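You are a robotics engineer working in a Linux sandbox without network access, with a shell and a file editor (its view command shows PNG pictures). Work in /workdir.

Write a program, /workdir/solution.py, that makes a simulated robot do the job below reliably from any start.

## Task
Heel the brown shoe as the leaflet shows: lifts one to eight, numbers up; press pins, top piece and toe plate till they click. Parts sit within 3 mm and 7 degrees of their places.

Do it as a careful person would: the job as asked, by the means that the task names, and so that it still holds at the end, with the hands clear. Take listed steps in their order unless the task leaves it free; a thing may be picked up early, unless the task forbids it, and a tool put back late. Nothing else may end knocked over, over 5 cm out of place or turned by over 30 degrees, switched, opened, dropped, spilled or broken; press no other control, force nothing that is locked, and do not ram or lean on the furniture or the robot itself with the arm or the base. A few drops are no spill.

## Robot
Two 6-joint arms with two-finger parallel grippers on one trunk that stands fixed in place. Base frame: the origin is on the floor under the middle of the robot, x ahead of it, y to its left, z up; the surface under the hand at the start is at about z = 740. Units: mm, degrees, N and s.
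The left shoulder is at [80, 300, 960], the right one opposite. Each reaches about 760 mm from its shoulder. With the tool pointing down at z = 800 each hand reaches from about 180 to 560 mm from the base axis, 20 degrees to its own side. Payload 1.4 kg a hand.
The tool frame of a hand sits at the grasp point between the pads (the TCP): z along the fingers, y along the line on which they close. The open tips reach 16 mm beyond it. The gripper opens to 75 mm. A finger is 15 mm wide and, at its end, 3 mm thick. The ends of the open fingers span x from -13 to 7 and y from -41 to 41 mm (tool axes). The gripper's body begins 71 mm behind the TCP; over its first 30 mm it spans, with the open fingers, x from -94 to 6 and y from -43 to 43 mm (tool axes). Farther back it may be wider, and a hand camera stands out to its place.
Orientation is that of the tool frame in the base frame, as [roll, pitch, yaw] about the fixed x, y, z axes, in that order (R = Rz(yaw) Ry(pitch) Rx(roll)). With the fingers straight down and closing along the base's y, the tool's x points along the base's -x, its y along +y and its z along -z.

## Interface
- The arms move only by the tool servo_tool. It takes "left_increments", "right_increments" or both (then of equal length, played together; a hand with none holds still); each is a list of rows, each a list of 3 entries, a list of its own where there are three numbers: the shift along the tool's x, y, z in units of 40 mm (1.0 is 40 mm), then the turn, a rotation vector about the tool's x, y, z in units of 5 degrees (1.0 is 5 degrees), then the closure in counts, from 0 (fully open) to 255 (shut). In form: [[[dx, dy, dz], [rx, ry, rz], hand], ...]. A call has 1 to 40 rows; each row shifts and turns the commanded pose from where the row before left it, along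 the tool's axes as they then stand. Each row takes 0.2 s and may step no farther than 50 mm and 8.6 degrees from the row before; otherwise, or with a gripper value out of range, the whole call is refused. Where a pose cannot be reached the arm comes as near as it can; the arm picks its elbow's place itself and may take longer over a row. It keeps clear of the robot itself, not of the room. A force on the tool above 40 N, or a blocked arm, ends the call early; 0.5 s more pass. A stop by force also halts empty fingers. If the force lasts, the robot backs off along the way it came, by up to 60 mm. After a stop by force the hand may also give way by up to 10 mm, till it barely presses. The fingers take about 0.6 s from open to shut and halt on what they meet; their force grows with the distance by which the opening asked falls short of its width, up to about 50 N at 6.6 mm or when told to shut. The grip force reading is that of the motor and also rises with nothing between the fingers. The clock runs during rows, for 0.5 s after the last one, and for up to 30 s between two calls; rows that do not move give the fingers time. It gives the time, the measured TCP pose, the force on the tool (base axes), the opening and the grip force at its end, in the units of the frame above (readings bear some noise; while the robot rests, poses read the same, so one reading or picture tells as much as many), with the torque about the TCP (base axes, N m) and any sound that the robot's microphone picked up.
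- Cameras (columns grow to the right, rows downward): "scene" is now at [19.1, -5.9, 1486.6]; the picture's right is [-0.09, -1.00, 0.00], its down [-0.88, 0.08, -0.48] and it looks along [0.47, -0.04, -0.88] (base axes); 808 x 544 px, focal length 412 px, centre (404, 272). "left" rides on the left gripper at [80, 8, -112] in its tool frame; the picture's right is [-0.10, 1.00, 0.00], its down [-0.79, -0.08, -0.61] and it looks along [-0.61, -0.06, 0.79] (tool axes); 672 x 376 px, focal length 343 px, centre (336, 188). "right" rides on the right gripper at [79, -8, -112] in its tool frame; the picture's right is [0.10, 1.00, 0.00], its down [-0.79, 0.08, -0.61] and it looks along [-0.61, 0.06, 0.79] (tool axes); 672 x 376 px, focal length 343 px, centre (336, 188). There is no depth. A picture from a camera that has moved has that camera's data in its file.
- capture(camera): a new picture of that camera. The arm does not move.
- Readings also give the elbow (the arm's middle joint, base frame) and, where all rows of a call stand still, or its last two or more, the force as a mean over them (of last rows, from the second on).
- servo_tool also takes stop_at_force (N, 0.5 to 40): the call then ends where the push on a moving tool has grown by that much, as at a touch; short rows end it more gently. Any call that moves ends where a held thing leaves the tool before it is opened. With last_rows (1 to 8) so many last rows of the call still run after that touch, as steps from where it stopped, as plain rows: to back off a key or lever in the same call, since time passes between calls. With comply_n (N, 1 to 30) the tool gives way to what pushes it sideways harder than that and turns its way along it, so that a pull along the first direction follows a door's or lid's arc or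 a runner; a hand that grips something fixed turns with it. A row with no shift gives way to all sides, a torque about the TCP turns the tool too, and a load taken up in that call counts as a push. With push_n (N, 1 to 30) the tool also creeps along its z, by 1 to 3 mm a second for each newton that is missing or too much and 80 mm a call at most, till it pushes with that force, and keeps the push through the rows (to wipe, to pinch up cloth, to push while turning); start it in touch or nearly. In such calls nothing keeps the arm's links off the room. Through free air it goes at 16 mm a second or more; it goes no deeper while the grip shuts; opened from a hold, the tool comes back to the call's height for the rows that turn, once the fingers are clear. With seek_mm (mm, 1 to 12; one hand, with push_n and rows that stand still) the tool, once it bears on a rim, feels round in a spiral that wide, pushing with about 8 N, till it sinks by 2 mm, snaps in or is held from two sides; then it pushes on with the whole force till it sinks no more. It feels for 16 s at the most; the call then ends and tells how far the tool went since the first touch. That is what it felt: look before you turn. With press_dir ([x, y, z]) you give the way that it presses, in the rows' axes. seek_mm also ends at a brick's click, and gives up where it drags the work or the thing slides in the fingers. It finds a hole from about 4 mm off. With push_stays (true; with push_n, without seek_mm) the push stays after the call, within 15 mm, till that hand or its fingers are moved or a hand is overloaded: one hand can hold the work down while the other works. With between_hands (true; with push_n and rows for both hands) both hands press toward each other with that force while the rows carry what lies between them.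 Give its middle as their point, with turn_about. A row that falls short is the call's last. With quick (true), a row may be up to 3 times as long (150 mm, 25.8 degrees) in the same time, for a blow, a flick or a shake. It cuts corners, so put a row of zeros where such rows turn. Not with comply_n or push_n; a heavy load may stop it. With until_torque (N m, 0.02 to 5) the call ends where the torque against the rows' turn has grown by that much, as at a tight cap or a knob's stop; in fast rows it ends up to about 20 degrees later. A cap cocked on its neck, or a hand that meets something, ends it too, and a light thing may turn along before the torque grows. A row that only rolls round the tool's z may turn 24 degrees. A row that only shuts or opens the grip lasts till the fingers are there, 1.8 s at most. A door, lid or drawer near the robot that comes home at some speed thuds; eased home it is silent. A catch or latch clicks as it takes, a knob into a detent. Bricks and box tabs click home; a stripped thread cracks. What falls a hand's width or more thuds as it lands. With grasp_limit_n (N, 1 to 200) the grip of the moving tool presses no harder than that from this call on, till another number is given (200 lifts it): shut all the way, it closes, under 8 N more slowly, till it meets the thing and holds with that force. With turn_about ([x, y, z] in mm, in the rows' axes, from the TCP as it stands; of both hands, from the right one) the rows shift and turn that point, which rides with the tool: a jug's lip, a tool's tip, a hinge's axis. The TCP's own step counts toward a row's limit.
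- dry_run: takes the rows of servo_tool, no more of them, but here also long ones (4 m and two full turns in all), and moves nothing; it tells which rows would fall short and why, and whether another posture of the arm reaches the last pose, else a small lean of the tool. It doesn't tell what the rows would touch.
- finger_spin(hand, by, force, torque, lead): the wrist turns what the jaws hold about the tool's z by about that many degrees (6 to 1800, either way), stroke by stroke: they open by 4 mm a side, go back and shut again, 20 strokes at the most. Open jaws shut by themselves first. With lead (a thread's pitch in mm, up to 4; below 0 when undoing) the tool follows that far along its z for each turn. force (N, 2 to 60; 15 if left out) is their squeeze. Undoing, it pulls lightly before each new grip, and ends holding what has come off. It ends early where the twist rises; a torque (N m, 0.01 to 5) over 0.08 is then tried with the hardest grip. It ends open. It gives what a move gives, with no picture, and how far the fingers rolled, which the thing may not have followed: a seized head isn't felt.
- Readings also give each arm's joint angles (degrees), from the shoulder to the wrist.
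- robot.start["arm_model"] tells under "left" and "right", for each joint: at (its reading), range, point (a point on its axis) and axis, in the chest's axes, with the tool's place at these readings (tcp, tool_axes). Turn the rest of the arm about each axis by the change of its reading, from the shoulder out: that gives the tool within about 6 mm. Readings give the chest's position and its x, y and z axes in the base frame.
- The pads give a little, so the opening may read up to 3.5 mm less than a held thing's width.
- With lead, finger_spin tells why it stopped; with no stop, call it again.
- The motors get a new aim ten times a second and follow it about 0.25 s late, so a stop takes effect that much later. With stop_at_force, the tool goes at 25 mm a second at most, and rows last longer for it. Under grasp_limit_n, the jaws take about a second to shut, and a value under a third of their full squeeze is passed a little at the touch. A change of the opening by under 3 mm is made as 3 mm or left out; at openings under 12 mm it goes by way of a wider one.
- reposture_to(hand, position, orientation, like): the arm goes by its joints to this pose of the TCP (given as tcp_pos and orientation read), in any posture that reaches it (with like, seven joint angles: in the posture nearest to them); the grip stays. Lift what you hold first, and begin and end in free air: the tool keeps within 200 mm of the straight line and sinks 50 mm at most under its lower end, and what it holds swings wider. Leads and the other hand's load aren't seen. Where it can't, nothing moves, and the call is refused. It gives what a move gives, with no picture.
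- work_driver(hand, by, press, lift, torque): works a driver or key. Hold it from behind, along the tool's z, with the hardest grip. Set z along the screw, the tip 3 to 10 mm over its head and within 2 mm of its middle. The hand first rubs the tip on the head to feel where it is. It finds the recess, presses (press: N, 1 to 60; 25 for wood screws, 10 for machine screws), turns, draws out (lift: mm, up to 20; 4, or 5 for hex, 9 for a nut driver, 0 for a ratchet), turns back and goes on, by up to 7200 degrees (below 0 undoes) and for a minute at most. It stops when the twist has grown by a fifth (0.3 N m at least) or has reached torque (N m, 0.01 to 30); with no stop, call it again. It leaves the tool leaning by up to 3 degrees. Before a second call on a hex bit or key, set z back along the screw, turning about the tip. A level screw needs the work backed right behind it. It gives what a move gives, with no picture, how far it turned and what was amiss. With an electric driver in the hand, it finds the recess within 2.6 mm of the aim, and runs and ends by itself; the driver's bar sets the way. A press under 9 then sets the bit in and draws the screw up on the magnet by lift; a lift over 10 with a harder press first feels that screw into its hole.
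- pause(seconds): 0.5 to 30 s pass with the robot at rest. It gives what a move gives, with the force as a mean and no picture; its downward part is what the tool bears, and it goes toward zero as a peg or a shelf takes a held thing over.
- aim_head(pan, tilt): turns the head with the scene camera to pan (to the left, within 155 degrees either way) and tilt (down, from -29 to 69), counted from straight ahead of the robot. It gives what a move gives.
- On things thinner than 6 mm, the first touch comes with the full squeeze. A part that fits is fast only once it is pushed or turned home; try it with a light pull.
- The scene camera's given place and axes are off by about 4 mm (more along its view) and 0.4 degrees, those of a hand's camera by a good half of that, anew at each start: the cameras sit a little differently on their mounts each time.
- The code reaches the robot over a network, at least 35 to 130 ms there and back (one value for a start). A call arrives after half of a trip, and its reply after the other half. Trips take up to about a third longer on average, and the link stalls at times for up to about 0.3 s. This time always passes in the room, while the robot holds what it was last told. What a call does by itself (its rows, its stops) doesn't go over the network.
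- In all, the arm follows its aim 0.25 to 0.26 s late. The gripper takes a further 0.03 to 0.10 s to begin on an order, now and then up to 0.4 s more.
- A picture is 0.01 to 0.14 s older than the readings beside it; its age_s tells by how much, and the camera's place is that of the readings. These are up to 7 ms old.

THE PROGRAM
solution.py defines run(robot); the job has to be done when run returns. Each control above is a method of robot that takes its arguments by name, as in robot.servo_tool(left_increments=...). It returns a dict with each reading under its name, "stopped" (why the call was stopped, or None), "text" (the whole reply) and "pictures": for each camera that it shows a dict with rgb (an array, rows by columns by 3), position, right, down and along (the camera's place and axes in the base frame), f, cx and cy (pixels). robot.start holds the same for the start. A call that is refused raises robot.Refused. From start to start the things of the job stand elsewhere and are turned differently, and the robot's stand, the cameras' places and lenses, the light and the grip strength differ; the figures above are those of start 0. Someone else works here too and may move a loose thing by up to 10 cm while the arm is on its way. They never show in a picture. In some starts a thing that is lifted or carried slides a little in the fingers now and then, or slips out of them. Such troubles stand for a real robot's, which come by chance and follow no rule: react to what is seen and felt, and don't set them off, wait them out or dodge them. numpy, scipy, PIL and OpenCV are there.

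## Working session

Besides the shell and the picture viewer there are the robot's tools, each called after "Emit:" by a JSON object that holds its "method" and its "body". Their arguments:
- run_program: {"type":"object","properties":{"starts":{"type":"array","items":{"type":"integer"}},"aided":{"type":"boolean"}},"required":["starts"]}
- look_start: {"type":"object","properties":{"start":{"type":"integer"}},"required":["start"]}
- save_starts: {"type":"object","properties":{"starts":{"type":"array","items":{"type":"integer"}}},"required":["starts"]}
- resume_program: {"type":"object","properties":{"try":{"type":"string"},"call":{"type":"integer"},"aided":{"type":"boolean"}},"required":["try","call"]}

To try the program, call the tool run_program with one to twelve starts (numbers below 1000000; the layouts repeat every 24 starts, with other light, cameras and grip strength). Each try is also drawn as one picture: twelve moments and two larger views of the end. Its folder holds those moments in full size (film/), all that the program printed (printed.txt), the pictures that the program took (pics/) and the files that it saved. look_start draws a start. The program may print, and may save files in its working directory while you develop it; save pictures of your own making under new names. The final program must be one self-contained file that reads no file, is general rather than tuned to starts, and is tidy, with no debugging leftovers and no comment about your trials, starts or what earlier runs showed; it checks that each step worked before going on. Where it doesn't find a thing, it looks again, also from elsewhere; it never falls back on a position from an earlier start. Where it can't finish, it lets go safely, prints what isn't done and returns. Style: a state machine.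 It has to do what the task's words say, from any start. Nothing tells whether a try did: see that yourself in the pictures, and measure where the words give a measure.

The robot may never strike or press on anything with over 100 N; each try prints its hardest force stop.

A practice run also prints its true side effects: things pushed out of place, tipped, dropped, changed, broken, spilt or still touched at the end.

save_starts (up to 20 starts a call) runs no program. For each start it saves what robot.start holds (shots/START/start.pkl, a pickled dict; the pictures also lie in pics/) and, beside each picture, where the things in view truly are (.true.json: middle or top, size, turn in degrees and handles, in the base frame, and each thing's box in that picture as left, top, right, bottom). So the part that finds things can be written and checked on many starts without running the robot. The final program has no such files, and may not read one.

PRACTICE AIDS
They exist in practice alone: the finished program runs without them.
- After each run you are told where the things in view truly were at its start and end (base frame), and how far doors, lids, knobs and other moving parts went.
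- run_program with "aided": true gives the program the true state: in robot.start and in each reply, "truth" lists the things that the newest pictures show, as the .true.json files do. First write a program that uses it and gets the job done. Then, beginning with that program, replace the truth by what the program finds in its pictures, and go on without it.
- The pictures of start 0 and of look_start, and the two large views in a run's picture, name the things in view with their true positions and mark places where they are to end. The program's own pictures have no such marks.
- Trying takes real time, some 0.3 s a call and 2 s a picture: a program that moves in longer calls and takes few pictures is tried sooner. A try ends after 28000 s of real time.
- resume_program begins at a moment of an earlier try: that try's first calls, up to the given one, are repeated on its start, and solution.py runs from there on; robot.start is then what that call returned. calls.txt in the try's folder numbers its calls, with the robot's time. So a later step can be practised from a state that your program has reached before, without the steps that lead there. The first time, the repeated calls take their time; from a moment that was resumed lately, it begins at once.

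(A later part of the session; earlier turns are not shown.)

```bash
cd /workdir; wc -l src/*.py; cat src/1_*.py src/2_*.py
```

```text
   91 src/1_geometry.py
  175 src/2_shapes.py
  226 src/3_vision.py
  367 src/4_world.py
  176 src/5_arm.py
  177 src/6_bench.py
  467 src/7_job.py
 1679 total
"""Heels the brown shoe: two pins, lifts one to eight, the top piece and the toe plate.

The hand cameras find each thing by its outline. One Kalman filter holds the places of the
things together with the errors of the arms, and every picture refines both. A state machine
(class Job) takes the parts in the leaflet's order and checks each step before the next.
Units: mm, degrees, N. Poses are 4 x 4 matrices; a step is a small shift and turn (6 numbers).
"""
import contextlib
import enum
import functools
import itertools
from typing import NamedTuple

import cv2
import numpy as np

RAD = np.pi / 180
UP = np.array([0.0, 0.0, 1.0])


# ---------------------------------------------------------------- rigid motions

def unit(vectors):
    return vectors / (np.linalg.norm(vectors, axis=-1, keepdims=True) + 1e-12)


def turn(vector):
    return cv2.Rodrigues(np.asarray(vector, float) * RAD)[0]


def turn_of(rotation):
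    return cv2.Rodrigues(np.ascontiguousarray(rotation))[0].ravel() / RAD


def squared_up(axes):
    """The rotation whose columns are nearest to the three given axes."""
    u, _, v = np.linalg.svd(np.array(axes, float).T)
    return u @ v


def pose(rotation, position=(0, 0, 0)):
    result = np.eye(4)
    result[:3, :3], result[:3, 3] = rotation, position
    return result


def shift(x=0.0, y=0.0, z=0.0):
    return pose(np.eye(3), (x, y, z))


def spin(x=0.0, y=0.0, z=0.0):
    return pose(turn((x, y, z)))


def inverse(frame):
    return pose(frame[:3, :3].T, -frame[:3, :3].T @ frame[:3, 3])


def carry(frame, points):
    return np.asarray(points, float) @ frame[:3, :3].T + frame[:3, 3]


def step(values):
    return pose(turn(values[3:]), values[:3])


def step_between(first, second):
    change = inverse(first) @ second
    return np.r_[change[:3, 3], turn_of(change[:3, :3])]


def adjoint(frame):
    """Takes a step in the frame's own axes to the same motion about the outer origin."""
    result = np.zeros((6, 6))
    result[:3, :3] = result[3:, 3:] = frame[:3, :3]
    result[:3, 3:] = np.cross(frame[:3, 3], frame[:3, :3].T).T * RAD
    return result


def heading(vector):
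    return np.arctan2(vector[1], vector[0]) / RAD


def lean_of(frame):
    return np.arccos(np.clip(frame[2, 2], -1, 1)) / RAD


def levelled(frame):
    return pose(turn(UP * heading(frame[:3, 0])), frame[:3, 3])


# ---------------------------------------------------------------- shapes of the things
# Flat things and the shoe: origin on the top face between the two holes, x toward the back of
# the heel. Pins: origin at the lower end, z along the pin.

BOARD_Z, BOARD_BEYOND_SHOE = 749.0, 150.0
REST_HEIGHT = 9.0
BLOCK_HEIGHT = 15.8
SEAT_HEIGHT = 122.8
LIFT_THICKNESS, TOP_THICKNESS, PLATE_THICKNESS = 4.2, 7.5, 3.5
LIFT_PITCH, SOCKET_DEPTH, PEG_LENGTH = 4.5, 3.0, 5.5
PIN_LENGTH, PIN_RADIUS, PIN_DEPTH = 51.0, 2.5, 10.5
HOLE_X, BREAST_X, BLOCK_HOLE_X = 11.0, -23.0, 22.5
TOE = np.array([-210.1, -4.0, 36.1])
BALL = np.array([-168.0, 0.0, 36.1])  # the middle of the sole's flat part
STAND = np.array([(-91, 0, -90), (125, 60, 40)])  # middle and half size of the shoe's stand

SOLE = [
    (-124.7, 46.4, 36.1), (-133.2, 47.5, 36.1), (-143.4, 48.0, 36.1), (-156.1, 47.1, 36.1),
    (-166.4, 45.5, 36.1), (-176.4, 43.3, 36.1), (-188.7, 38.8, 36.1), (-203.5, 32.1, 36.1),
    (-211.2, 27.9, 36.1), (-225.0, 19.3, 36.1), (-229.5, 15.4, 36.1), (-233.6, 9.7, 36.1),
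    (-233.6, -15.7, 36.1), (-228.4, -23.4, 36.1), (-221.1, -28.5, 36.1), (-213.1, -33.1, 36.1),
    (-198.8, -39.8, 36.1), (-190.6, -42.6, 36.1), (-177.1, -46.2, 36.1), (-167.5, -46.8, 36.1),
    (-144.1, -46.3, 36.1), (-133.3, -44.1, 36.1), (-122.5, -39.2, 36.1), (-112.9, -34.8, 34.6),
    (-98.0, -29.2, 29.3), (-84.2, -24.8, 22.3), (-75.8, -24.0, 17.6), (-65.9, -24.4, 12.2),
    (-56.9, -25.2, 7.7), (-48.7, -26.1, 4.3), (-41.7, -26.9, 2.0), (-34.5, -28.0, 0.7),
    (-25.8, -29.8, 0), (-17.3, -31.5, 0), (-9.6, -32.7, 0), (23.2, -32.6, 0), (31.4, -30.3, 0),
    (39.6, -25.8, 0), (44.4, -21.6, 0), (48.3, -15.5, 0), (51.4, -5.9, 0), (51.5, 5.4, 0),
    (50.2, 10.5, 0), (47.4, 17.7, 0), (41.8, 24.7, 0), (32.2, 30.3, 0), (22.9, 32.9, 0),
    (11.2, 34.0, 0), (2.8, 34.5, 0), (-12.9, 34.5, 0), (-29.2, 34.0, 0.1), (-37.4, 33.7, 1.0),
    (-45.7, 33.8, 3.4), (-54.1, 34.1, 6.5), (-62.4, 34.5, 10.2), (-70.5, 35.2, 14.6),
    (-78.3, 36.1, 19.1), (-85.6, 37.6, 23.1), (-101.3, 42.0, 30.7), (-109.2, 43.8, 33.4),
    (-117.8, 45.4, 35.6)]
PLATE_HALF = [(7.1, 32.7), (-8.0, 24.45), (-17.0, 18.1), (-21.25, 11.8)]

# The numerals 1 to 8 as 12 x 16 bitmaps of 1 mm dots; each lift bears its numeral twice.
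NUMERALS = [np.unpackbits(np.frombuffer(bytes.fromhex(bits), np.uint8)).reshape(16, 12) for bits in (
    "0000701f03702700700700700700700700700703fe3fe000",
    "0001f83fc79e70e00e01e03c0780f01e03c07807fe7fe7fe",
    "0001f83fc71c70e00c01c0780f801c00e20e70e3fc3fc000",
    "00003c07c07c0fc0dc19c39c31c61cffffff01c01c01c000",
    "0003fc3fc3003003003783fc30e00e00600e70e3fc1f8000",
    "0001f83fc79c7007007f8ffc79c70e70e70e71e3fc3f80e0",
    "0007fe7fe00e00c01c0180380700700e00e00e00c00c0000",
    "0003fc7fc71e70e70e39c1f83fc70e70e70e70e7fe3fc0f0")]
NUMERAL_Y = (13.1, -13.9)
BLANK = "blank"  # the underside of a lift

# The hand, in its tool frame; a finger's y counts from its inner face.
FINGERTIP = np.array([2.0, 0.0, 12.3])  # the middle of a finger's rounded end
FINGERTIP_RADIUS = 4.0
FINGER_LINES = [((6.15, 2.31, 15.14), (6.31, 7.22, -12.88), 12),
                ((6.31, 7.22, -12.88), (6.70, 20.09, -44.59), 16),
                ((-2.37, -0.04, 16.80), (-16.80, -0.09, 1.31), 10),
                ((-16.80, -0.09, 1.31), (-48.40, 1.85, -35.20), 12)]
FINGER_HULL = [(6, 0, 16), (6, 2.5, 15), (-2, 0, 16), (-17, 0, 1), (-78, 2, -70), (6.5, 7.2, -13),
               (7, 0, -70), (7, 20, -45), (7, 24, -56), (7, 24, -70)]


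def both_fingers(points, opening):
    points = np.asarray(points, float) + (0, opening / 2, 0)
    return [points, points * (1, -1, 1)]


def along_line(start, end, count):
    start, end = np.array(start, float), np.array(end, float)
    shares = (np.arange(count)[:, None] + 0.5) / count
    return start + shares * (end - start), np.tile(unit(end - start), (count, 1))


def joined(pieces):
    return tuple(np.concatenate(column) for column in zip(*pieces))


class Slab:
    """A plate with a counterclockwise outline, round holes or rivets, and a colour or number."""
    size_doubt = 0.003

    def __init__(self, outline, thickness, marks, radius, face, spacing=2.5, depth=None, plain=False):
        self.outline = np.array([(*corner, 0)[:3] for corner in outline], float)
        self.thickness, self.face = thickness, face
        self.rim, self.rim_way = joined(
            along_line(a, b, max(1, round(np.linalg.norm(b - a) / spacing)))
            for a, b in zip(self.outline, np.roll(self.outline, -1, 0)))
        ring = np.array([turn(UP * angle)[:, 0] for angle in range(0, 360, 30)])
        self.marks = [(mark + radius * ring, np.cross(UP, ring)) for mark in np.array(marks, float)]
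        self.corners = np.vstack([self.outline, self.outline - UP * (depth or thickness)])
        self.middle = (self.outline.min(0) + self.outline.max(0)) / 2
        self.size = np.ptp(self.outline, axis=0)
        self.plain = ((self.rim - self.middle) * (0.75, 0.35, 1) + self.middle)[:None if plain else 0:7]
        self.doubt = np.r_[0.1, 0.1, 0.1, 25 / self.size[1], 25 / self.size[0], 8 / self.size.max()]

    def edges(self, eye, focal):
        """Points and directions of the edges that stand apart when seen from the eye."""
        sight = eye - self.rim
        wall = unit(np.cross(sight, self.rim_way))[:, 2] * self.thickness
        wall *= focal / np.linalg.norm(sight, axis=1)
        lower = wall > 3.5
        upper = (lower | (wall < 0.6)) & (unit(sight)[:, 2] > 0.15)
        if self.face == "black":  # only its silhouette shows
            lower, upper = wall > 0, wall <= 0
        return joined([(self.rim[upper], self.rim_way[upper]), *self.marks,
                       (self.rim[lower] - UP * self.thickness, self.rim_way[lower])])

    def hulls(self):
        return [self.corners]


class Rod:
    """A pin with chamfered ends, whose lower part may be sunk in a hole."""
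    middle = UP * PIN_LENGTH / 2
    size = np.full(2, 2 * PIN_RADIUS)
    doubt = np.array([0.15, 0.15, 0.4, 0.5, 0.5, 1000])
    size_doubt = 0.05
    sunk = 0.0

    @property
    def corners(self):
        return np.array(list(itertools.product((-2, 2), (-2, 2), (self.sunk, PIN_LENGTH))), float)

    def edges(self, eye, focal):
        side = unit(np.cross(UP, eye))
        pieces = [along_line(way * PIN_RADIUS + (self.sunk + 2) * UP, way * PIN_RADIUS + (PIN_LENGTH - 2) * UP,
                             int(0.6 * (PIN_LENGTH - self.sunk))) for way in (side, -side)]
        for end, outward in ((PIN_LENGTH, UP), (0, -UP))[:1 if self.sunk else 2]:
            sight = unit(eye - end * UP)
            ahead = unit(outward - sight * (outward @ sight))
            ways = np.array([turn(sight * angle) @ ahead for angle in range(-45, 46, 15)])
            radial = unit(ways * (1, 1, 0))
            face, shoulder = radial * (PIN_RADIUS - 1), radial * PIN_RADIUS - outward
            points = np.where(((face - shoulder) * ways).sum(1, keepdims=True) > 0, face, shoulder)
            pieces.append((points + end * UP, np.cross(sight, ways)))
        return joined(pieces)

    def hulls(self):
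        return [self.corners]


class Fingers:
    """The two fingers of a hand at its present opening."""
    middle = np.zeros(3)
    doubt = np.array([0.2, 0.2, 0.2, 0.2, 0.2, 0.2])
    size_doubt = 0.002
    opening = 0.0

    def edges(self, eye, focal):
        return joined(along_line(*line, count) for *ends, count in FINGER_LINES
                      for line in both_fingers(ends, self.opening))

    def hulls(self):
        return both_fingers(FINGER_HULL, self.opening)


def heel_outline(layer, inset):
    radius, breast = 31.0 - layer - inset, BREAST_X + inset
    centre = 18.55 - 1.6 * layer
    back = [(centre + radius * np.cos(a), radius * np.sin(a)) for a in np.linspace(-90, 90, 25) * RAD]
    return [(breast, radius), (breast, -radius), *back]


HEEL_HOLES = [(-HOLE_X, 0, 0), (HOLE_X, 0, 0)]
RIVETS = [(0, -10, 0), (0, 10, 0)]
PINS = ["pin 1", "pin 2"]
LIFTS = [f"lift {number}" for number in range(1, 9)]
HEEL = [*LIFTS, "top piece"]
SHAPES = {
    "shoe": Slab(SOLE, 4.5, [*HEEL_HOLES, *(TOE + RIVETS)], 2.9, "tan, drilled", spacing=3.5, depth=50, plain=True),
    "block": Slab([(42.5, 15), (-42.5, 15), (-42.5, -15), (42.5, -15)], BLOCK_HEIGHT,
                  [(-BLOCK_HOLE_X, 0, 0), (BLOCK_HOLE_X, 0, 0)], 3.2, "tan, drilled"),
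    **{name: Slab(heel_outline(layer, 0.2), LIFT_THICKNESS, HEEL_HOLES, 2.95, layer)
       for layer, name in enumerate(LIFTS, 1)},
    "top piece": Slab(heel_outline(9, 0.4), TOP_THICKNESS, [], 0, "black"),
    "toe plate": Slab(PLATE_HALF + [(x, -y) for x, y in PLATE_HALF[::-1]], PLATE_THICKNESS, RIVETS, 2.7, "grey"),
    **{name: Rod() for name in PINS}}
```

```bash
cd /workdir; cat src/3_*.py src/4_*.py
```

```text
# ---------------------------------------------------------------- pictures

class Match(NamedTuple):
    """A shape fitted to a picture: its pose in the camera's frame, and how sure that is."""
    frame: np.ndarray
    spread: np.ndarray
    pull: np.ndarray = np.zeros(6)  # how much farther the picture alone would take it
    share: float = 1.0  # of the edges in view, those that were found
    seen: float = 1.0  # of all edges, those in view

    def better_than(self, share, seen):
        return self.share > share and self.seen > seen


class Picture:
    """A picture of a hand camera, in which shapes are searched for and fitted."""
    DIRECTIONS = 12
    FEWEST_POINTS = 16
    HAND_ROW = 0.77  # below this share of the rows a picture shows only the hand

    def __init__(self, shot):
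        self.focal = shot["f"]
        self.centre = np.array([shot["cx"], shot["cy"]]) - 0.5
        colours = cv2.GaussianBlur(np.asarray(shot["rgb"], np.float32), (0, 0), 0.7)
        colours = colours[:int(len(colours) * self.HAND_ROW)]
        self.colours = colours * np.float32(150 / max(np.percentile(colours.mean(2), 75), 40))
        self.size = np.array(colours.shape[1::-1])
        slopes = np.stack([cv2.Sobel(self.colours, -1, *order) for order in ((1, 0), (0, 1))], -1)
        strongest = (slopes ** 2).sum(-1).argmax(-1)
        slopes = np.take_along_axis(slopes, strongest[..., None, None], 2)[:, :, 0]
        whole = slopes.astype(np.int16)
        rows, columns = np.nonzero(cv2.Canny(whole[..., 0].copy(), whole[..., 1].copy(), 24, 44, L2gradient=True))
        self.edge_pixels = np.c_[columns, rows]
        self.edge_ways = unit(slopes[rows, columns][:, ::-1] * (-1, 1))
        self.edge_maps = self.direction_maps(self.edge_pixels, self.edge_ways, self.size, 2.0)

    def project(self, points):
        return points[..., :2] / np.maximum(points[..., 2:], 5) * self.focal + self.centre

    def on_level(self, camera, pixels, height):
        rays = np.c_[(pixels - self.centre) / self.focal, np.ones(len(pixels))] @ camera[:3, :3].T
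        return camera[:2, 3] + rays[:, :2] * (height - camera[2, 3]) / np.minimum(rays[:, 2:], -0.05)

    def sample(self, pixels):
        pixels = pixels.astype(np.float32)
        return cv2.remap(self.colours, pixels[..., 0], pixels[..., 1], cv2.INTER_CUBIC,
                         borderMode=cv2.BORDER_REPLICATE)

    def cover(self, hulls):
        """A mask of what the given convex bodies (in the camera's frame) hide."""
        mask = np.zeros(self.size[::-1], np.uint8)
        for hull in hulls:
            hull = hull[hull[:, 2] > 15]
            if len(hull) > 2:
                cv2.fillConvexPoly(mask, cv2.convexHull(self.project(hull).round().astype(np.int32)), 1)
        return cv2.dilate(mask, np.ones((9, 9), np.uint8))

    def shows(self, points, hidden):
        pixels = self.project(points)
        inside = (points[:, 2] > 40) & (pixels > 4).all(1) & (pixels < self.size - 5).all(1)
        columns, rows = np.clip(pixels, 0, self.size - 1).astype(int).T
        return inside & (hidden[rows, columns] == 0)

    def bins(self, ways):
        return np.round(heading(ways.T) / 180 * self.DIRECTIONS).astype(int) % self.DIRECTIONS

    def direction_maps(self, cells, ways, size, slack):
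        """For each direction, a map of how near an edge of about that direction is."""
        inside = (cells >= 0).all(1) & (cells < size).all(1)
        maps = []
        for angle in np.arange(self.DIRECTIONS) * np.pi / self.DIRECTIONS:
            chosen = cells[inside & (np.abs(ways @ (np.cos(angle), np.sin(angle))) > 0.95)]
            free = np.ones(size[::-1], np.uint8)
            free[chosen[:, 1], chosen[:, 0]] = 0
            distance = np.minimum(cv2.distanceTransform(free, cv2.DIST_L2, 3), 5 * slack)
            maps.append(np.exp(-0.5 * (distance / slack) ** 2))
        return np.array(maps, np.float32)

    def outline(self, shape, frame, hidden):
        """Visible edge points: pixels, directions, pixel change per step, and the share in view."""
        points, ways = shape.edges(inverse(frame)[:3, 3], self.focal)
        shown = self.shows(carry(frame, points), hidden)
        points, ways = points[shown], ways[shown]
        pixels = self.project(carry(frame, points))
        moves = [*np.eye(3), *(np.cross(axis, points) * RAD for axis in np.eye(3)), ways]
        change = np.stack([self.project(carry(frame, points + 0.01 * move)) - pixels for move in moves], -1)
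        return pixels, unit(change[..., 6]), change[..., :6] * 100, shown.mean()

    def edge_offsets(self, pixels, ways, reach):
        """How far across each model edge the picture's edge lies, and whether there is one."""
        offsets = np.arange(-reach - 1, reach + 1.01, 0.5)
        across = pixels[:, None] + offsets[:, None] * (ways[:, None, ::-1] * (-1, 1))
        profile = sum(self.sample(across + along * ways[:, None]) for along in (-1, 0, 1)) / 3
        slope = np.linalg.norm(profile[:, 2:] - profile[:, :-2], axis=2) / np.sqrt(3)
        before, here, after, offsets = slope[:, :-2], slope[:, 1:-1], slope[:, 2:], offsets[2:-2]
        worth = np.minimum(here, 10) * np.exp(-0.5 * (offsets / (0.6 * reach)) ** 2)
        worth *= (here >= before) & (here > after) & (here > 2.5)
        best = np.arange(len(pixels)), worth.argmax(1)
        bend = np.minimum(before[best] - 2 * here[best] + after[best], -1e-6)
        fine = np.clip(0.25 * (before[best] - after[best]) / bend, -0.25, 0.25)
        return offsets[best[1]] + fine, worth[best] > 0

    def best_shift(self, pixels, ways, spread):
        reach = int(min(3.5 * np.sqrt(spread.diagonal().max()) + 2, 45))
        maps = np.pad(self.edge_maps, ((0, 0), (reach, reach), (reach, reach)))
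        span = 2 * reach + 1
        votes = sum(maps[way, row:row + span, column:column + span]
                    for (column, row), way in zip(pixels.round().astype(int), self.bins(ways)))
        shifts = np.mgrid[:span, :span][::-1].reshape(2, -1).T - reach
        oddness = (shifts @ np.linalg.inv(spread) * shifts).sum(1)
        return shifts[(votes.ravel() / len(pixels) - 0.01 * oddness).argmax()]

    def fit(self, shape, expected, spread, hidden):
        """Fits the shape near the expected pose, whose covariance is spread."""
        pixels, _, change, _ = self.outline(shape, expected, hidden)
        if len(pixels) < self.FEWEST_POINTS:
            return None
        common = change.mean(0)
        wander = common @ spread @ common.T + 0.1 * np.eye(2)
        gain = spread @ common.T @ np.linalg.inv(wander)
        root = np.linalg.cholesky(spread - gain @ common @ spread + 1e-6 * np.eye(6))
        _, sizes, modes = np.linalg.svd(change.reshape(-1, 6) @ root / np.sqrt(len(pixels)), full_matrices=False)
        starts = itertools.product(*[(0, 1, -1, 2, -2)[:1 + 2 * int(size / 2.5)] for size in sizes[:2]])
        reaches = (7, 5, 4, 3, 2, 2) if sizes[0] > 4 else (5, 3, 2, 2) if sizes[0] > 1 else (3, 2, 2)
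        best = None
        for start in sorted(starts, key=np.linalg.norm):
            moved = root @ (start @ modes[:2])
            pixels, ways, _, _ = self.outline(shape, expected @ step(moved), hidden)
            if len(pixels) >= self.FEWEST_POINTS:
                moved += gain @ self.best_shift(pixels, ways, wander)
                match = self.refine(shape, expected, spread, hidden, moved, reaches)
                if match and not (best and best.share >= match.share):
                    best = match
                if best and best.share > 0.93:
                    break
        return best

    def refine(self, shape, expected, spread, hidden, moved, reaches):
        stiffness = np.linalg.inv(spread + 1e-6 * np.eye(6))
        for reach in reaches:
            pixels, ways, change, seen = self.outline(shape, expected @ step(moved), hidden)
            if len(pixels) < self.FEWEST_POINTS:
                return None
            misses, found = self.edge_offsets(pixels, ways, reach)
            slopes = np.einsum("ni,nij->nj", ways[:, ::-1] * (-1, 1), change)
            for scale in (reach / 2, reach / 4, reach / 5):
                weighted = slopes.T * found / (1 + (misses / scale) ** 2) / (reach / 4) ** 2
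                better = np.linalg.solve(weighted @ slopes + stiffness, weighted @ misses - stiffness @ moved)
                moved, misses = moved + better, misses - slopes @ better
        frame = expected @ step(moved)
        noise = np.linalg.inv(weighted @ slopes + 1e-3 * np.eye(6))
        depth = np.r_[inverse(frame)[:3, 3] * shape.size_doubt, 0, 0, 0]
        return Match(frame, noise + np.diag(shape.doubt ** 2) + np.outer(depth, depth), noise @ weighted @ misses,
                     (found & (np.abs(misses) < 0.9)).mean(), seen)

    def candidates(self, camera, hidden, shapes, height, cell, count):
        """For each shape, the likeliest poses in which it lies flat with its origin at that height."""
        free = hidden[self.edge_pixels[:, 1], self.edge_pixels[:, 0]] == 0
        pixels, onward = self.edge_pixels[free], (self.edge_pixels + self.edge_ways)[free]
        spots = self.on_level(camera, pixels, height)
        spots = spots[np.linalg.norm(spots - camera[:2, 3], axis=1) < 1.7 * (camera[2, 3] - height)]
        if len(spots) < 20:
            return [[] for _ in shapes]
        low, size = spots.min(0), (np.ptp(spots, axis=0) / cell).astype(int) + 1
        margin = int(max(np.linalg.norm(shape.size) for shape in shapes) / 2 / cell) + 2

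        @functools.cache
        def maps_at(rise):
            spots = self.on_level(camera, pixels, height + rise)
            ways = unit(self.on_level(camera, onward, height + rise) - spots)
            maps = self.direction_maps(((spots - low) / cell).round().astype(int) + margin, ways, size + 2 * margin, 1)
            return [*(maps - 0.7 * maps.mean(0)), -maps.max(0)]

        def votes(shape, rotation):
            chosen = np.linspace(0, len(shape.rim) - 1, 44).astype(int)
            points = np.vstack([shape.rim[chosen], shape.plain])
            kinds = [*self.bins(shape.rim_way[chosen] @ rotation.T)] + [-1] * len(shape.plain)
            cells = ((points - shape.middle) @ rotation[:2].T / cell).round().astype(int) + margin
            return sum(maps_at(12 * round(z / 12))[kind][y:y + size[1], x:x + size[0]]
                       for (x, y), kind, z in zip(cells, kinds, points[:, 2])) / len(chosen)

        turns = [turn(UP * angle) for angle in range(0, 360, 6)]
        results = []
        for shape in shapes:
            scores = np.array([votes(shape, rotation) for rotation in turns])
            best, found = scores.max(0), []
            while len(found) < count and best.max() > 0.15:
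                y, x = np.unravel_index(best.argmax(), best.shape)
                middle = pose(turns[scores[:, y, x].argmax()], (*(low + np.array([x, y]) * cell), height))
                found.append(middle @ shift(*-shape.middle[:2]))
                cv2.circle(best, (int(x), int(y)), 6, 0, -1)
            results.append(found)
        return results

    def number(self, frame):
        """The number on the lift at that pose, BLANK, or None. Odd numbers are dark, even ones light."""
        y, x = np.mgrid[-8.5:9, 6.5:-7:-1]
        patches = [self.sample(self.project(carry(frame, np.dstack([x, y + middle, 0 * x])))).mean(2)
                   for middle in NUMERAL_Y]
        if max(patch.std() / patch.mean() for patch in patches) < 0.08:
            return BLANK
        likeness = [max(((-1) ** number * cv2.matchTemplate(
            patch, cv2.GaussianBlur(numeral.astype(np.float32), (0, 0), 0.8), cv2.TM_CCOEFF_NORMED)).max()
            for patch in patches) for number, numeral in enumerate(NUMERALS, 1)]
        return int(np.argmax(likeness)) + 1 if max(likeness) > 0.7 else None

    def face(self, shape, frame, hidden):
        """What the top face of the shape shows: a lift's number, else its colour."""
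        if isinstance(shape.face, int):
            return self.number(frame)
        points = carry(frame, np.vstack([shape.middle + share * (shape.rim - shape.middle) for share in (0.5, 0.8)]))
        points = points[self.shows(points, hidden)]
        if not len(points):
            return None
        red, green, blue = np.median(self.sample(self.project(points)[None])[0], axis=0)
        if blue > 1.45 * red + 5:
            return "blue"
        if blue > 0.8 * red - 3:
            return "black" if green < 70 else "grey"
        if green < 0.66 * red:
            return "red"
        holes = carry(frame, np.reshape([ring.mean(0) for ring, _ in shape.marks], (-1, 3)))
        holes = self.project(holes[self.shows(holes, hidden)])
        return "tan, drilled" if len(holes) > 1 and self.sample(holes[None])[..., 0].max() < 0.85 * red else "tan"


# ---------------------------------------------------------------- arms and things, as estimated

class Chain:
    """The kinematics of one arm, as its readings give them."""

    def __init__(self, start, side):
        model = start["arm_model"][side]
        self.joints = [index for index, (low, high) in enumerate(model["range"]) if high > low]
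        chest = pose(squared_up(start["chest axes"]), start["chest position"])
        self.zero, self.limits, points, axes = (
            np.array(model[key], float)[self.joints] for key in ("at", "range", "point", "axis"))
        self.points, self.axes = carry(chest, points), unit(axes @ chest[:3, :3].T)
        self.tool = chest @ pose(squared_up(model["tool_axes"]), model["tcp"])

    def forward(self, angles):
        """The tool's pose, and its motion about the origin for one degree of each joint."""
        rotation, position, axes, points = np.eye(3), np.zeros(3), [], []
        for axis, point, angle in zip(self.axes, self.points, angles - self.zero):
            axes.append(rotation @ axis)
            points.append(rotation @ point + position)
            rotation = rotation @ turn(axis * angle)
            position = points[-1] - rotation @ point
        return pose(rotation, position) @ self.tool, np.c_[np.cross(points, axes) * RAD, axes].T

    def solve(self, goal, angles=None):
        """Joint angles for a pose of the tool, near the given ones, or None."""
        if angles is None:
            angles = np.r_[heading(goal[:3, 3] - 150 * goal[:3, 2] - self.points[0]) * self.axes[0, 2], self.zero[1:]]
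        for _ in range(25):
            tool, motion = self.forward(angles)
            miss = step_between(tool, goal)
            if np.abs(miss).max() < 0.005:
                return angles
            weights = np.array([1, 1, 1, 4, 4, 4])
            slopes = adjoint(inverse(tool)) @ motion * weights[:, None]
            change = np.linalg.solve(slopes.T @ slopes + 0.01 * np.eye(6), slopes.T @ (miss * weights))
            angles = angles + change * min(1, 25 / np.abs(change).max())
        return None


class Filter:
    """A Kalman filter over all unknown errors."""
< truncated lines 269-297 >
...lf.values - before)
            weight = np.linalg.inv(slopes @ self.spread @ slopes.T + match.spread)
            gain = self.spread @ slopes.T @ weight
            self.values = before + gain @ news
        if news @ weight @ news > most_oddness:
            self.values = before
            return False
        self.spread -= gain @ slopes @ self.spread
        self.spread = (self.spread + self.spread.T) / 2
        return True

    def estimate(self):
        """The room itself, as the parent of all that lies free."""
        return np.eye(4), np.zeros((6, len(self.values)))


class Body:
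    """Something with an uncertain pose on a parent: the room, a hand or another body."""

    def __init__(self, knowledge, name, shape):
        self.knowledge, self.name, self.shape = knowledge, name, shape
        self.slots = knowledge.add(np.zeros(6))
        self.parent = self.local = self.last_seen = None
        self.face_down = False

    def put(self, parent, local, doubts):
        self.parent, self.local = parent, local
        self.knowledge.fade(self.slots, 0, doubts)

    def loosen(self, doubts):
        self.knowledge.fade(self.slots, 1, doubts)

    def forget(self):
        """Gives up its place, and only remembers where to begin a search."""
        self.parent, self.last_seen = None, self.frame

    def hand_to(self, parent, doubts):
        """Leaves the body where it is, but lets it ride with another parent from now on."""
        knowledge = self.knowledge
        mapping = np.eye(len(knowledge.values))
        self.local, mapping[self.slots] = knowledge.relation(parent, self)
        self.parent = parent
        knowledge.values[self.slots] = 0
        knowledge.spread = mapping @ knowledge.spread @ mapping.T
        self.loosen(doubts)

    def estimate(self):
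        if not self.parent:
            return self.last_seen, self.knowledge.estimate()[1]
        origin, slopes = self.parent.estimate()
        frame = origin @ self.local @ step(self.knowledge.values[self.slots])
        slopes[:, self.slots] += adjoint(frame)
        return frame, slopes

    @property
    def frame(self):
        return self.estimate()[0]

    @property
    def located(self):
        return self.parent.located if isinstance(self.parent, Body) else self.parent is not None


class Hand:
    """Where a hand truly is: its readings, with joint offsets, sag, slack and a shifted base."""
    SLACK = np.array([0.15, 0.1, 0.1, 0.15, 0.15, 0.15])

    def __init__(self, knowledge, start, side):
        self.knowledge, self.name, self.shape = knowledge, side, Fingers()
        self.chain = Chain(start, side)
        self.offsets = knowledge.add([0.6, 1.5, 1.5, 3.5, 1.5, 2.0])
        self.sag = knowledge.add([0, 0.8, 1.2, 1.5, 1.0, 1.5])
        self.slack = knowledge.add(self.SLACK)
        self.base = knowledge.add([12, 8, 10])
        self.read(start)
        self.last_angles = self.angles
        shot = start["pictures"][side]
        lens = pose(squared_up([shot["right"], shot["down"], shot["along"]]), shot["position"])
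        self.camera = Body(knowledge, "camera", None)
        self.camera.put(self, inverse(self.reading) @ lens, [1.4, 1.4, 2.7, 0.25, 0.25, 0.25])

    def read(self, reply):
        position, (roll, pitch, yaw), angles = (np.array(reply[f"{self.name}_{key}"], float).tolist()
                                                for key in ("tcp_pos", "orientation", "joint angles"))
        self.posture = {"position": position, "orientation": [roll, pitch, yaw], "like": angles}
        self.reading = shift(*position) @ spin(z=yaw) @ spin(y=pitch) @ spin(x=roll)
        angles = np.array(angles)[self.chain.joints]
        solved = self.chain.solve(self.reading, angles)
        self.angles = angles if solved is None else solved
        self.opening = self.shape.opening = reply[self.name + "_opening"]

    def drift(self):
        """The slack in the joints changes as they move."""
        moved = np.abs(self.angles - self.last_angles)
        lost = np.full(6, 0.01 + (np.linalg.norm(moved) / 25) ** 2)
        lost[0] += 0.03 + 2 * moved[0]
        kept = np.exp(-lost)
        self.knowledge.fade(self.slack, kept, self.SLACK * np.sqrt(1 - kept ** 2))
        self.last_angles = self.angles

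    def loosen(self):
        """Lets the next pictures correct what has been learned about the arm."""
        self.knowledge.fade(self.offsets, 1, [0.2, 0.4, 0.4, 0.8, 0.4, 0.5])
        self.knowledge.fade(self.base, 1, [3, 3, 3])

    def levers(self, angles):
        tool, motion = self.chain.forward(angles)
        return (adjoint(shift(*-tool[:3, 3])) @ motion)[2] / 7

    def joint_errors(self, levers):
        values = self.knowledge.values
        return values[self.offsets] + values[self.slack] + values[self.sag] * levers

    def estimate(self, angles=None):
        angles = self.angles if angles is None else angles
        levers = self.levers(angles)
        tool, motion = self.chain.forward(angles + self.joint_errors(levers))
        base = shift(*self.knowledge.values[self.base])
        slopes = np.zeros((6, len(self.knowledge.values)))
        slopes[:, self.offsets] = slopes[:, self.slack] = adjoint(base) @ motion
        slopes[:, self.sag] = slopes[:, self.offsets] * levers
        slopes[:3, self.base] = np.eye(3)
        return base @ tool, slopes

    @property
    def frame(self):
        return self.estimate()[0]

    def angles_for(self, goal):
        """The readings at which the tool truly has that pose, or None."""
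        angles = self.chain.solve(shift(*-self.knowledge.values[self.base]) @ goal)
        if angles is None:
            return None
        rough = angles - self.joint_errors(self.levers(angles))
        return angles - self.joint_errors(self.levers(rough))


class World:
    """All the things of the job, and how pictures tell where they are."""
    TIPS = [(0, 0), (15, 0), (-15, 0), (0, 15), (0, -15), (40, 0), (-40, 0)]  # how a lost part may lean

    def __init__(self):
        self.room = Filter()
        self.things = {name: Body(self.room, name, shape) for name, shape in SHAPES.items()}
        self.shoe, self.block = self.things["shoe"], self.things["block"]
        self.buried = set()

    def known(self):
        return [thing for thing in self.things.values() if thing.located and thing not in self.buried]

    def hidden(self, hand, picture, body):
        """A mask of what hides the body: the fingers and all things that reach higher."""
        def top(thing):
            return thing.frame[2, 3] if thing is self.shoe else carry(thing.frame, thing.shape.corners)[:, 2].max()

        front = []
        if body is not hand:
            level = top(body) + 2
            front = [thing for thing in self.things.values() if thing.located and top(thing) > level]
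            if body.parent is not hand or body.name in PINS:
                front.append(hand)
        view = inverse(hand.camera.frame)
        return picture.cover([carry(view @ other.frame, hull) for other in front for hull in other.shape.hulls()])

    def expected(self, hand, body):
        """The body's pose in the camera's frame, and its covariance."""
        frame, slopes = self.room.relation(hand.camera, body)
        return frame, slopes @ self.room.spread @ slopes.T

    def match(self, hand, picture, body):
        return picture.fit(body.shape, *self.expected(hand, body), self.hidden(hand, picture, body))

    def track(self, hand, picture, body, least=None):
        """Looks for the body where it is expected; tells whether it is there.
        The less its place is known, the more of it has to be seen."""
        if not least:
            vague = np.trace(self.expected(hand, body)[1][:3, :3]) > 6 ** 2
            least = (0.78, 0.3) if vague else (0.6, 0.1 if body is self.shoe else 0.2)
        match = self.match(hand, picture, body)
        return bool(match and match.better_than(*least) and self.room.learn(hand.camera, body, match))

    def follow(self, hand, picture, body):
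        """Looks for a body that may have slid or tipped a little; tells whether it is found."""
        before = self.room.spread.copy()
        for share in (0.3, 1):
            body.loosen(share * self.play_of(body))
            if self.track(hand, picture, body, (0.73, 0.25)):
                return True
        self.room.spread = before
        return False

    def play_of(self, body):
        """How far a body may slide and turn unnoticed, by what holds it."""
        if body in (self.shoe, self.block):
            return np.array([6, 6, 0.2 if body is self.shoe else 4, 0.3, 0.3, 5])
        if body.parent is self.room:
            lean = 0.3 if body.last_seen is None else 10
            return np.array([6, 6, 4, lean, lean, 5])
        if isinstance(body.parent, Hand):
            return np.array([5, 5, 4, 10, 10, 0] if body.name in PINS else [1, 5, 3, 12, 4, 5])
        return np.array([0.5, 0.5, 4, 3, 3, 0] if body.name in PINS else [1, 1, 10, 5, 5, 3])

    def track_all(self, hand, picture, watched=()):
        """Tracks the things in view, first those that are most in view. Gives those that were found.
        What merely lies about, and is not watched, counts only where it shows clearly."""
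        view, nothing = inverse(hand.camera.frame), picture.cover([])
        shown = {thing: picture.shows(carry(view @ thing.frame, thing.shape.corners), nothing).mean()
                 for thing in self.known()
                 if np.linalg.norm((view @ thing.frame)[:3, 3]) < (260 if thing.name in PINS else 450)}
        order = sorted(shown, key=lambda thing: (thing.parent is not self.room, -shown[thing]))
        least = {thing: (0.8, 0.5) for thing in order if thing.parent is self.room and thing not in (self.shoe, *watched)}
        return [thing for thing in order if shown[thing] and self.track(hand, picture, thing, least.get(thing))]

    def stack(self):
        return [self.things[name] for name in LIFTS if self.things[name].parent is self.shoe]

    def jostle(self):
        """After a touch the shoe may have shifted, and its pins may lean with the lifts on them."""
        self.shoe.loosen([1, 1, 0, 0, 0, 0.5])
        stack = self.stack()
        height = len(stack) * LIFT_PITCH
        self.buried = set(stack[:-1])
        if stack:
            stack[-1].put(self.shoe, shift(z=height), [1.5, 1.5, 0.3, 0.4, 0.4, 5])
        for name, x in zip(PINS, (-HOLE_X, HOLE_X)):
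            pin = self.things[name]
            if pin.parent is self.shoe:
                pin.put(self.shoe, shift(x, 0, -PIN_DEPTH), [0.1, 0.1, 0.3, 1.1, 1.1, 0])
                pin.shape.sunk = PIN_DEPTH + height
                if stack:
                    play = adjoint(shift(z=pin.shape.sunk)) * [0.25, 0.25, 50, 50, 50, 1000]
                    self.room.learn(stack[-1], pin, Match(shift(x, 0, -pin.shape.sunk), play @ play.T))

    def pin_tops(self):
        """How the tops of the two pins are shifted and turned on the shoe."""
        first, second = (carry(inverse(self.shoe.frame) @ self.things[name].frame, PIN_LENGTH * UP) for name in PINS)
        return shift(*(first + second)[:2] / 2) @ spin(z=heading(second - first))

    def passes_for(self, thing, match, face, frame):
        """Whether what shows that outline and face in that place is the thing itself."""
        if thing.name in LIFTS and face == thing.shape.face:
            return lean_of(frame) < 30 or match.share > 0.9
        if face == BLANK:
            return thing.last_seen is not None and match.better_than(0.87, 0.85) and lean_of(frame) < 22
        if face != thing.shape.face or match.share < (0.87 if thing is self.shoe else 0.8):
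            return False
        if face in ("black", "grey") and not (  # the stand has these colours too
                self.shoe.parent and (np.abs((inverse(self.shoe.frame) @ frame)[:3, 3] - STAND[0]) > STAND[1]).any()):
            return False
        return all(np.linalg.norm((other.frame - frame)[:3, 3]) > 15 for other in self.known()
                   if other.parent is self.room and other is not self.block)

    def verify(self, hand, picture, thing, guesses, doubts):
        """Takes the best of the guessed places of a flat thing, if it is seen in any."""
        sightings = []
        for guess in guesses:
            thing.put(self.room, guess, doubts)
            match, hidden = self.match(hand, picture, thing), self.hidden(hand, picture, thing)
            thing.parent = None
            face = match and match.better_than(0.72, 0.65) and picture.face(thing.shape, match.frame, hidden)
            if face and self.passes_for(thing, match, face, hand.camera.frame @ match.frame):
                sightings.append((face == BLANK, match, guess))
                if match.share > 0.93 and face != BLANK:
                    break
        for thing.face_down, match, guess in sorted(sightings, key=lambda sighting: sighting[0] - sighting[1].share):
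            thing.put(self.room, guess, [40, 40, *doubts[2:5], 15])
            if self.room.learn(hand.camera, thing, match, 20):
                return
            thing.parent = None

    def discover(self, hand, picture):
        """Searches the whole picture for the flat things whose places are not known.
        A part that has been lost may also lie askew, or up on the shoe."""
        hidden = picture.cover([carry(inverse(hand.camera.frame) @ hand.frame, hull) for hull in hand.shape.hulls()])

        def places(things, height, cell=2, camera_tip=0, count=4):
            return picture.candidates(hand.camera.frame @ spin(x=camera_tip), hidden,
                                      [thing.shape for thing in things], BOARD_Z + height, cell, count)

        for camera_tip in (0, 2, -2, 4, -4):
            if not self.shoe.parent:
                self.verify(hand, picture, self.shoe, *places([self.shoe], SEAT_HEIGHT, 5, camera_tip),
                            [5, 5, 0.5, 0.2, 0.2, 5])
        parts = [self.things[name] for name in (*HEEL, "toe plate") if not self.things[name].parent]
        new = [part for part in parts if part.last_seen is None]
        for part, guesses in zip(new, new and places(new, 11)):
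            self.verify(hand, picture, part, guesses, [2, 2, 6, 0.2, 0.2, 5])
        if not self.block.parent:
            self.verify(hand, picture, self.block, *places([self.block], BLOCK_HEIGHT), [2, 2, 0.5, 0.2, 0.2, 5])
        for part in parts:
            if part not in new:
                middle = shift(*part.shape.middle)
                frames = [frame for height in (8, 20, *SEAT_HEIGHT + np.array([10, 26, 42]))
                          for frame in places([part], height, count=2)[0]
                          if frame[0, 3] < self.shoe.frame[0, 3] + BOARD_BEYOND_SHOE]
                guesses = [frame @ middle @ spin(*tip) @ inverse(middle) for tip in self.TIPS for frame in frames]
                self.verify(hand, picture, part, guesses, [2, 2, 7, 8, 8, 5])
```

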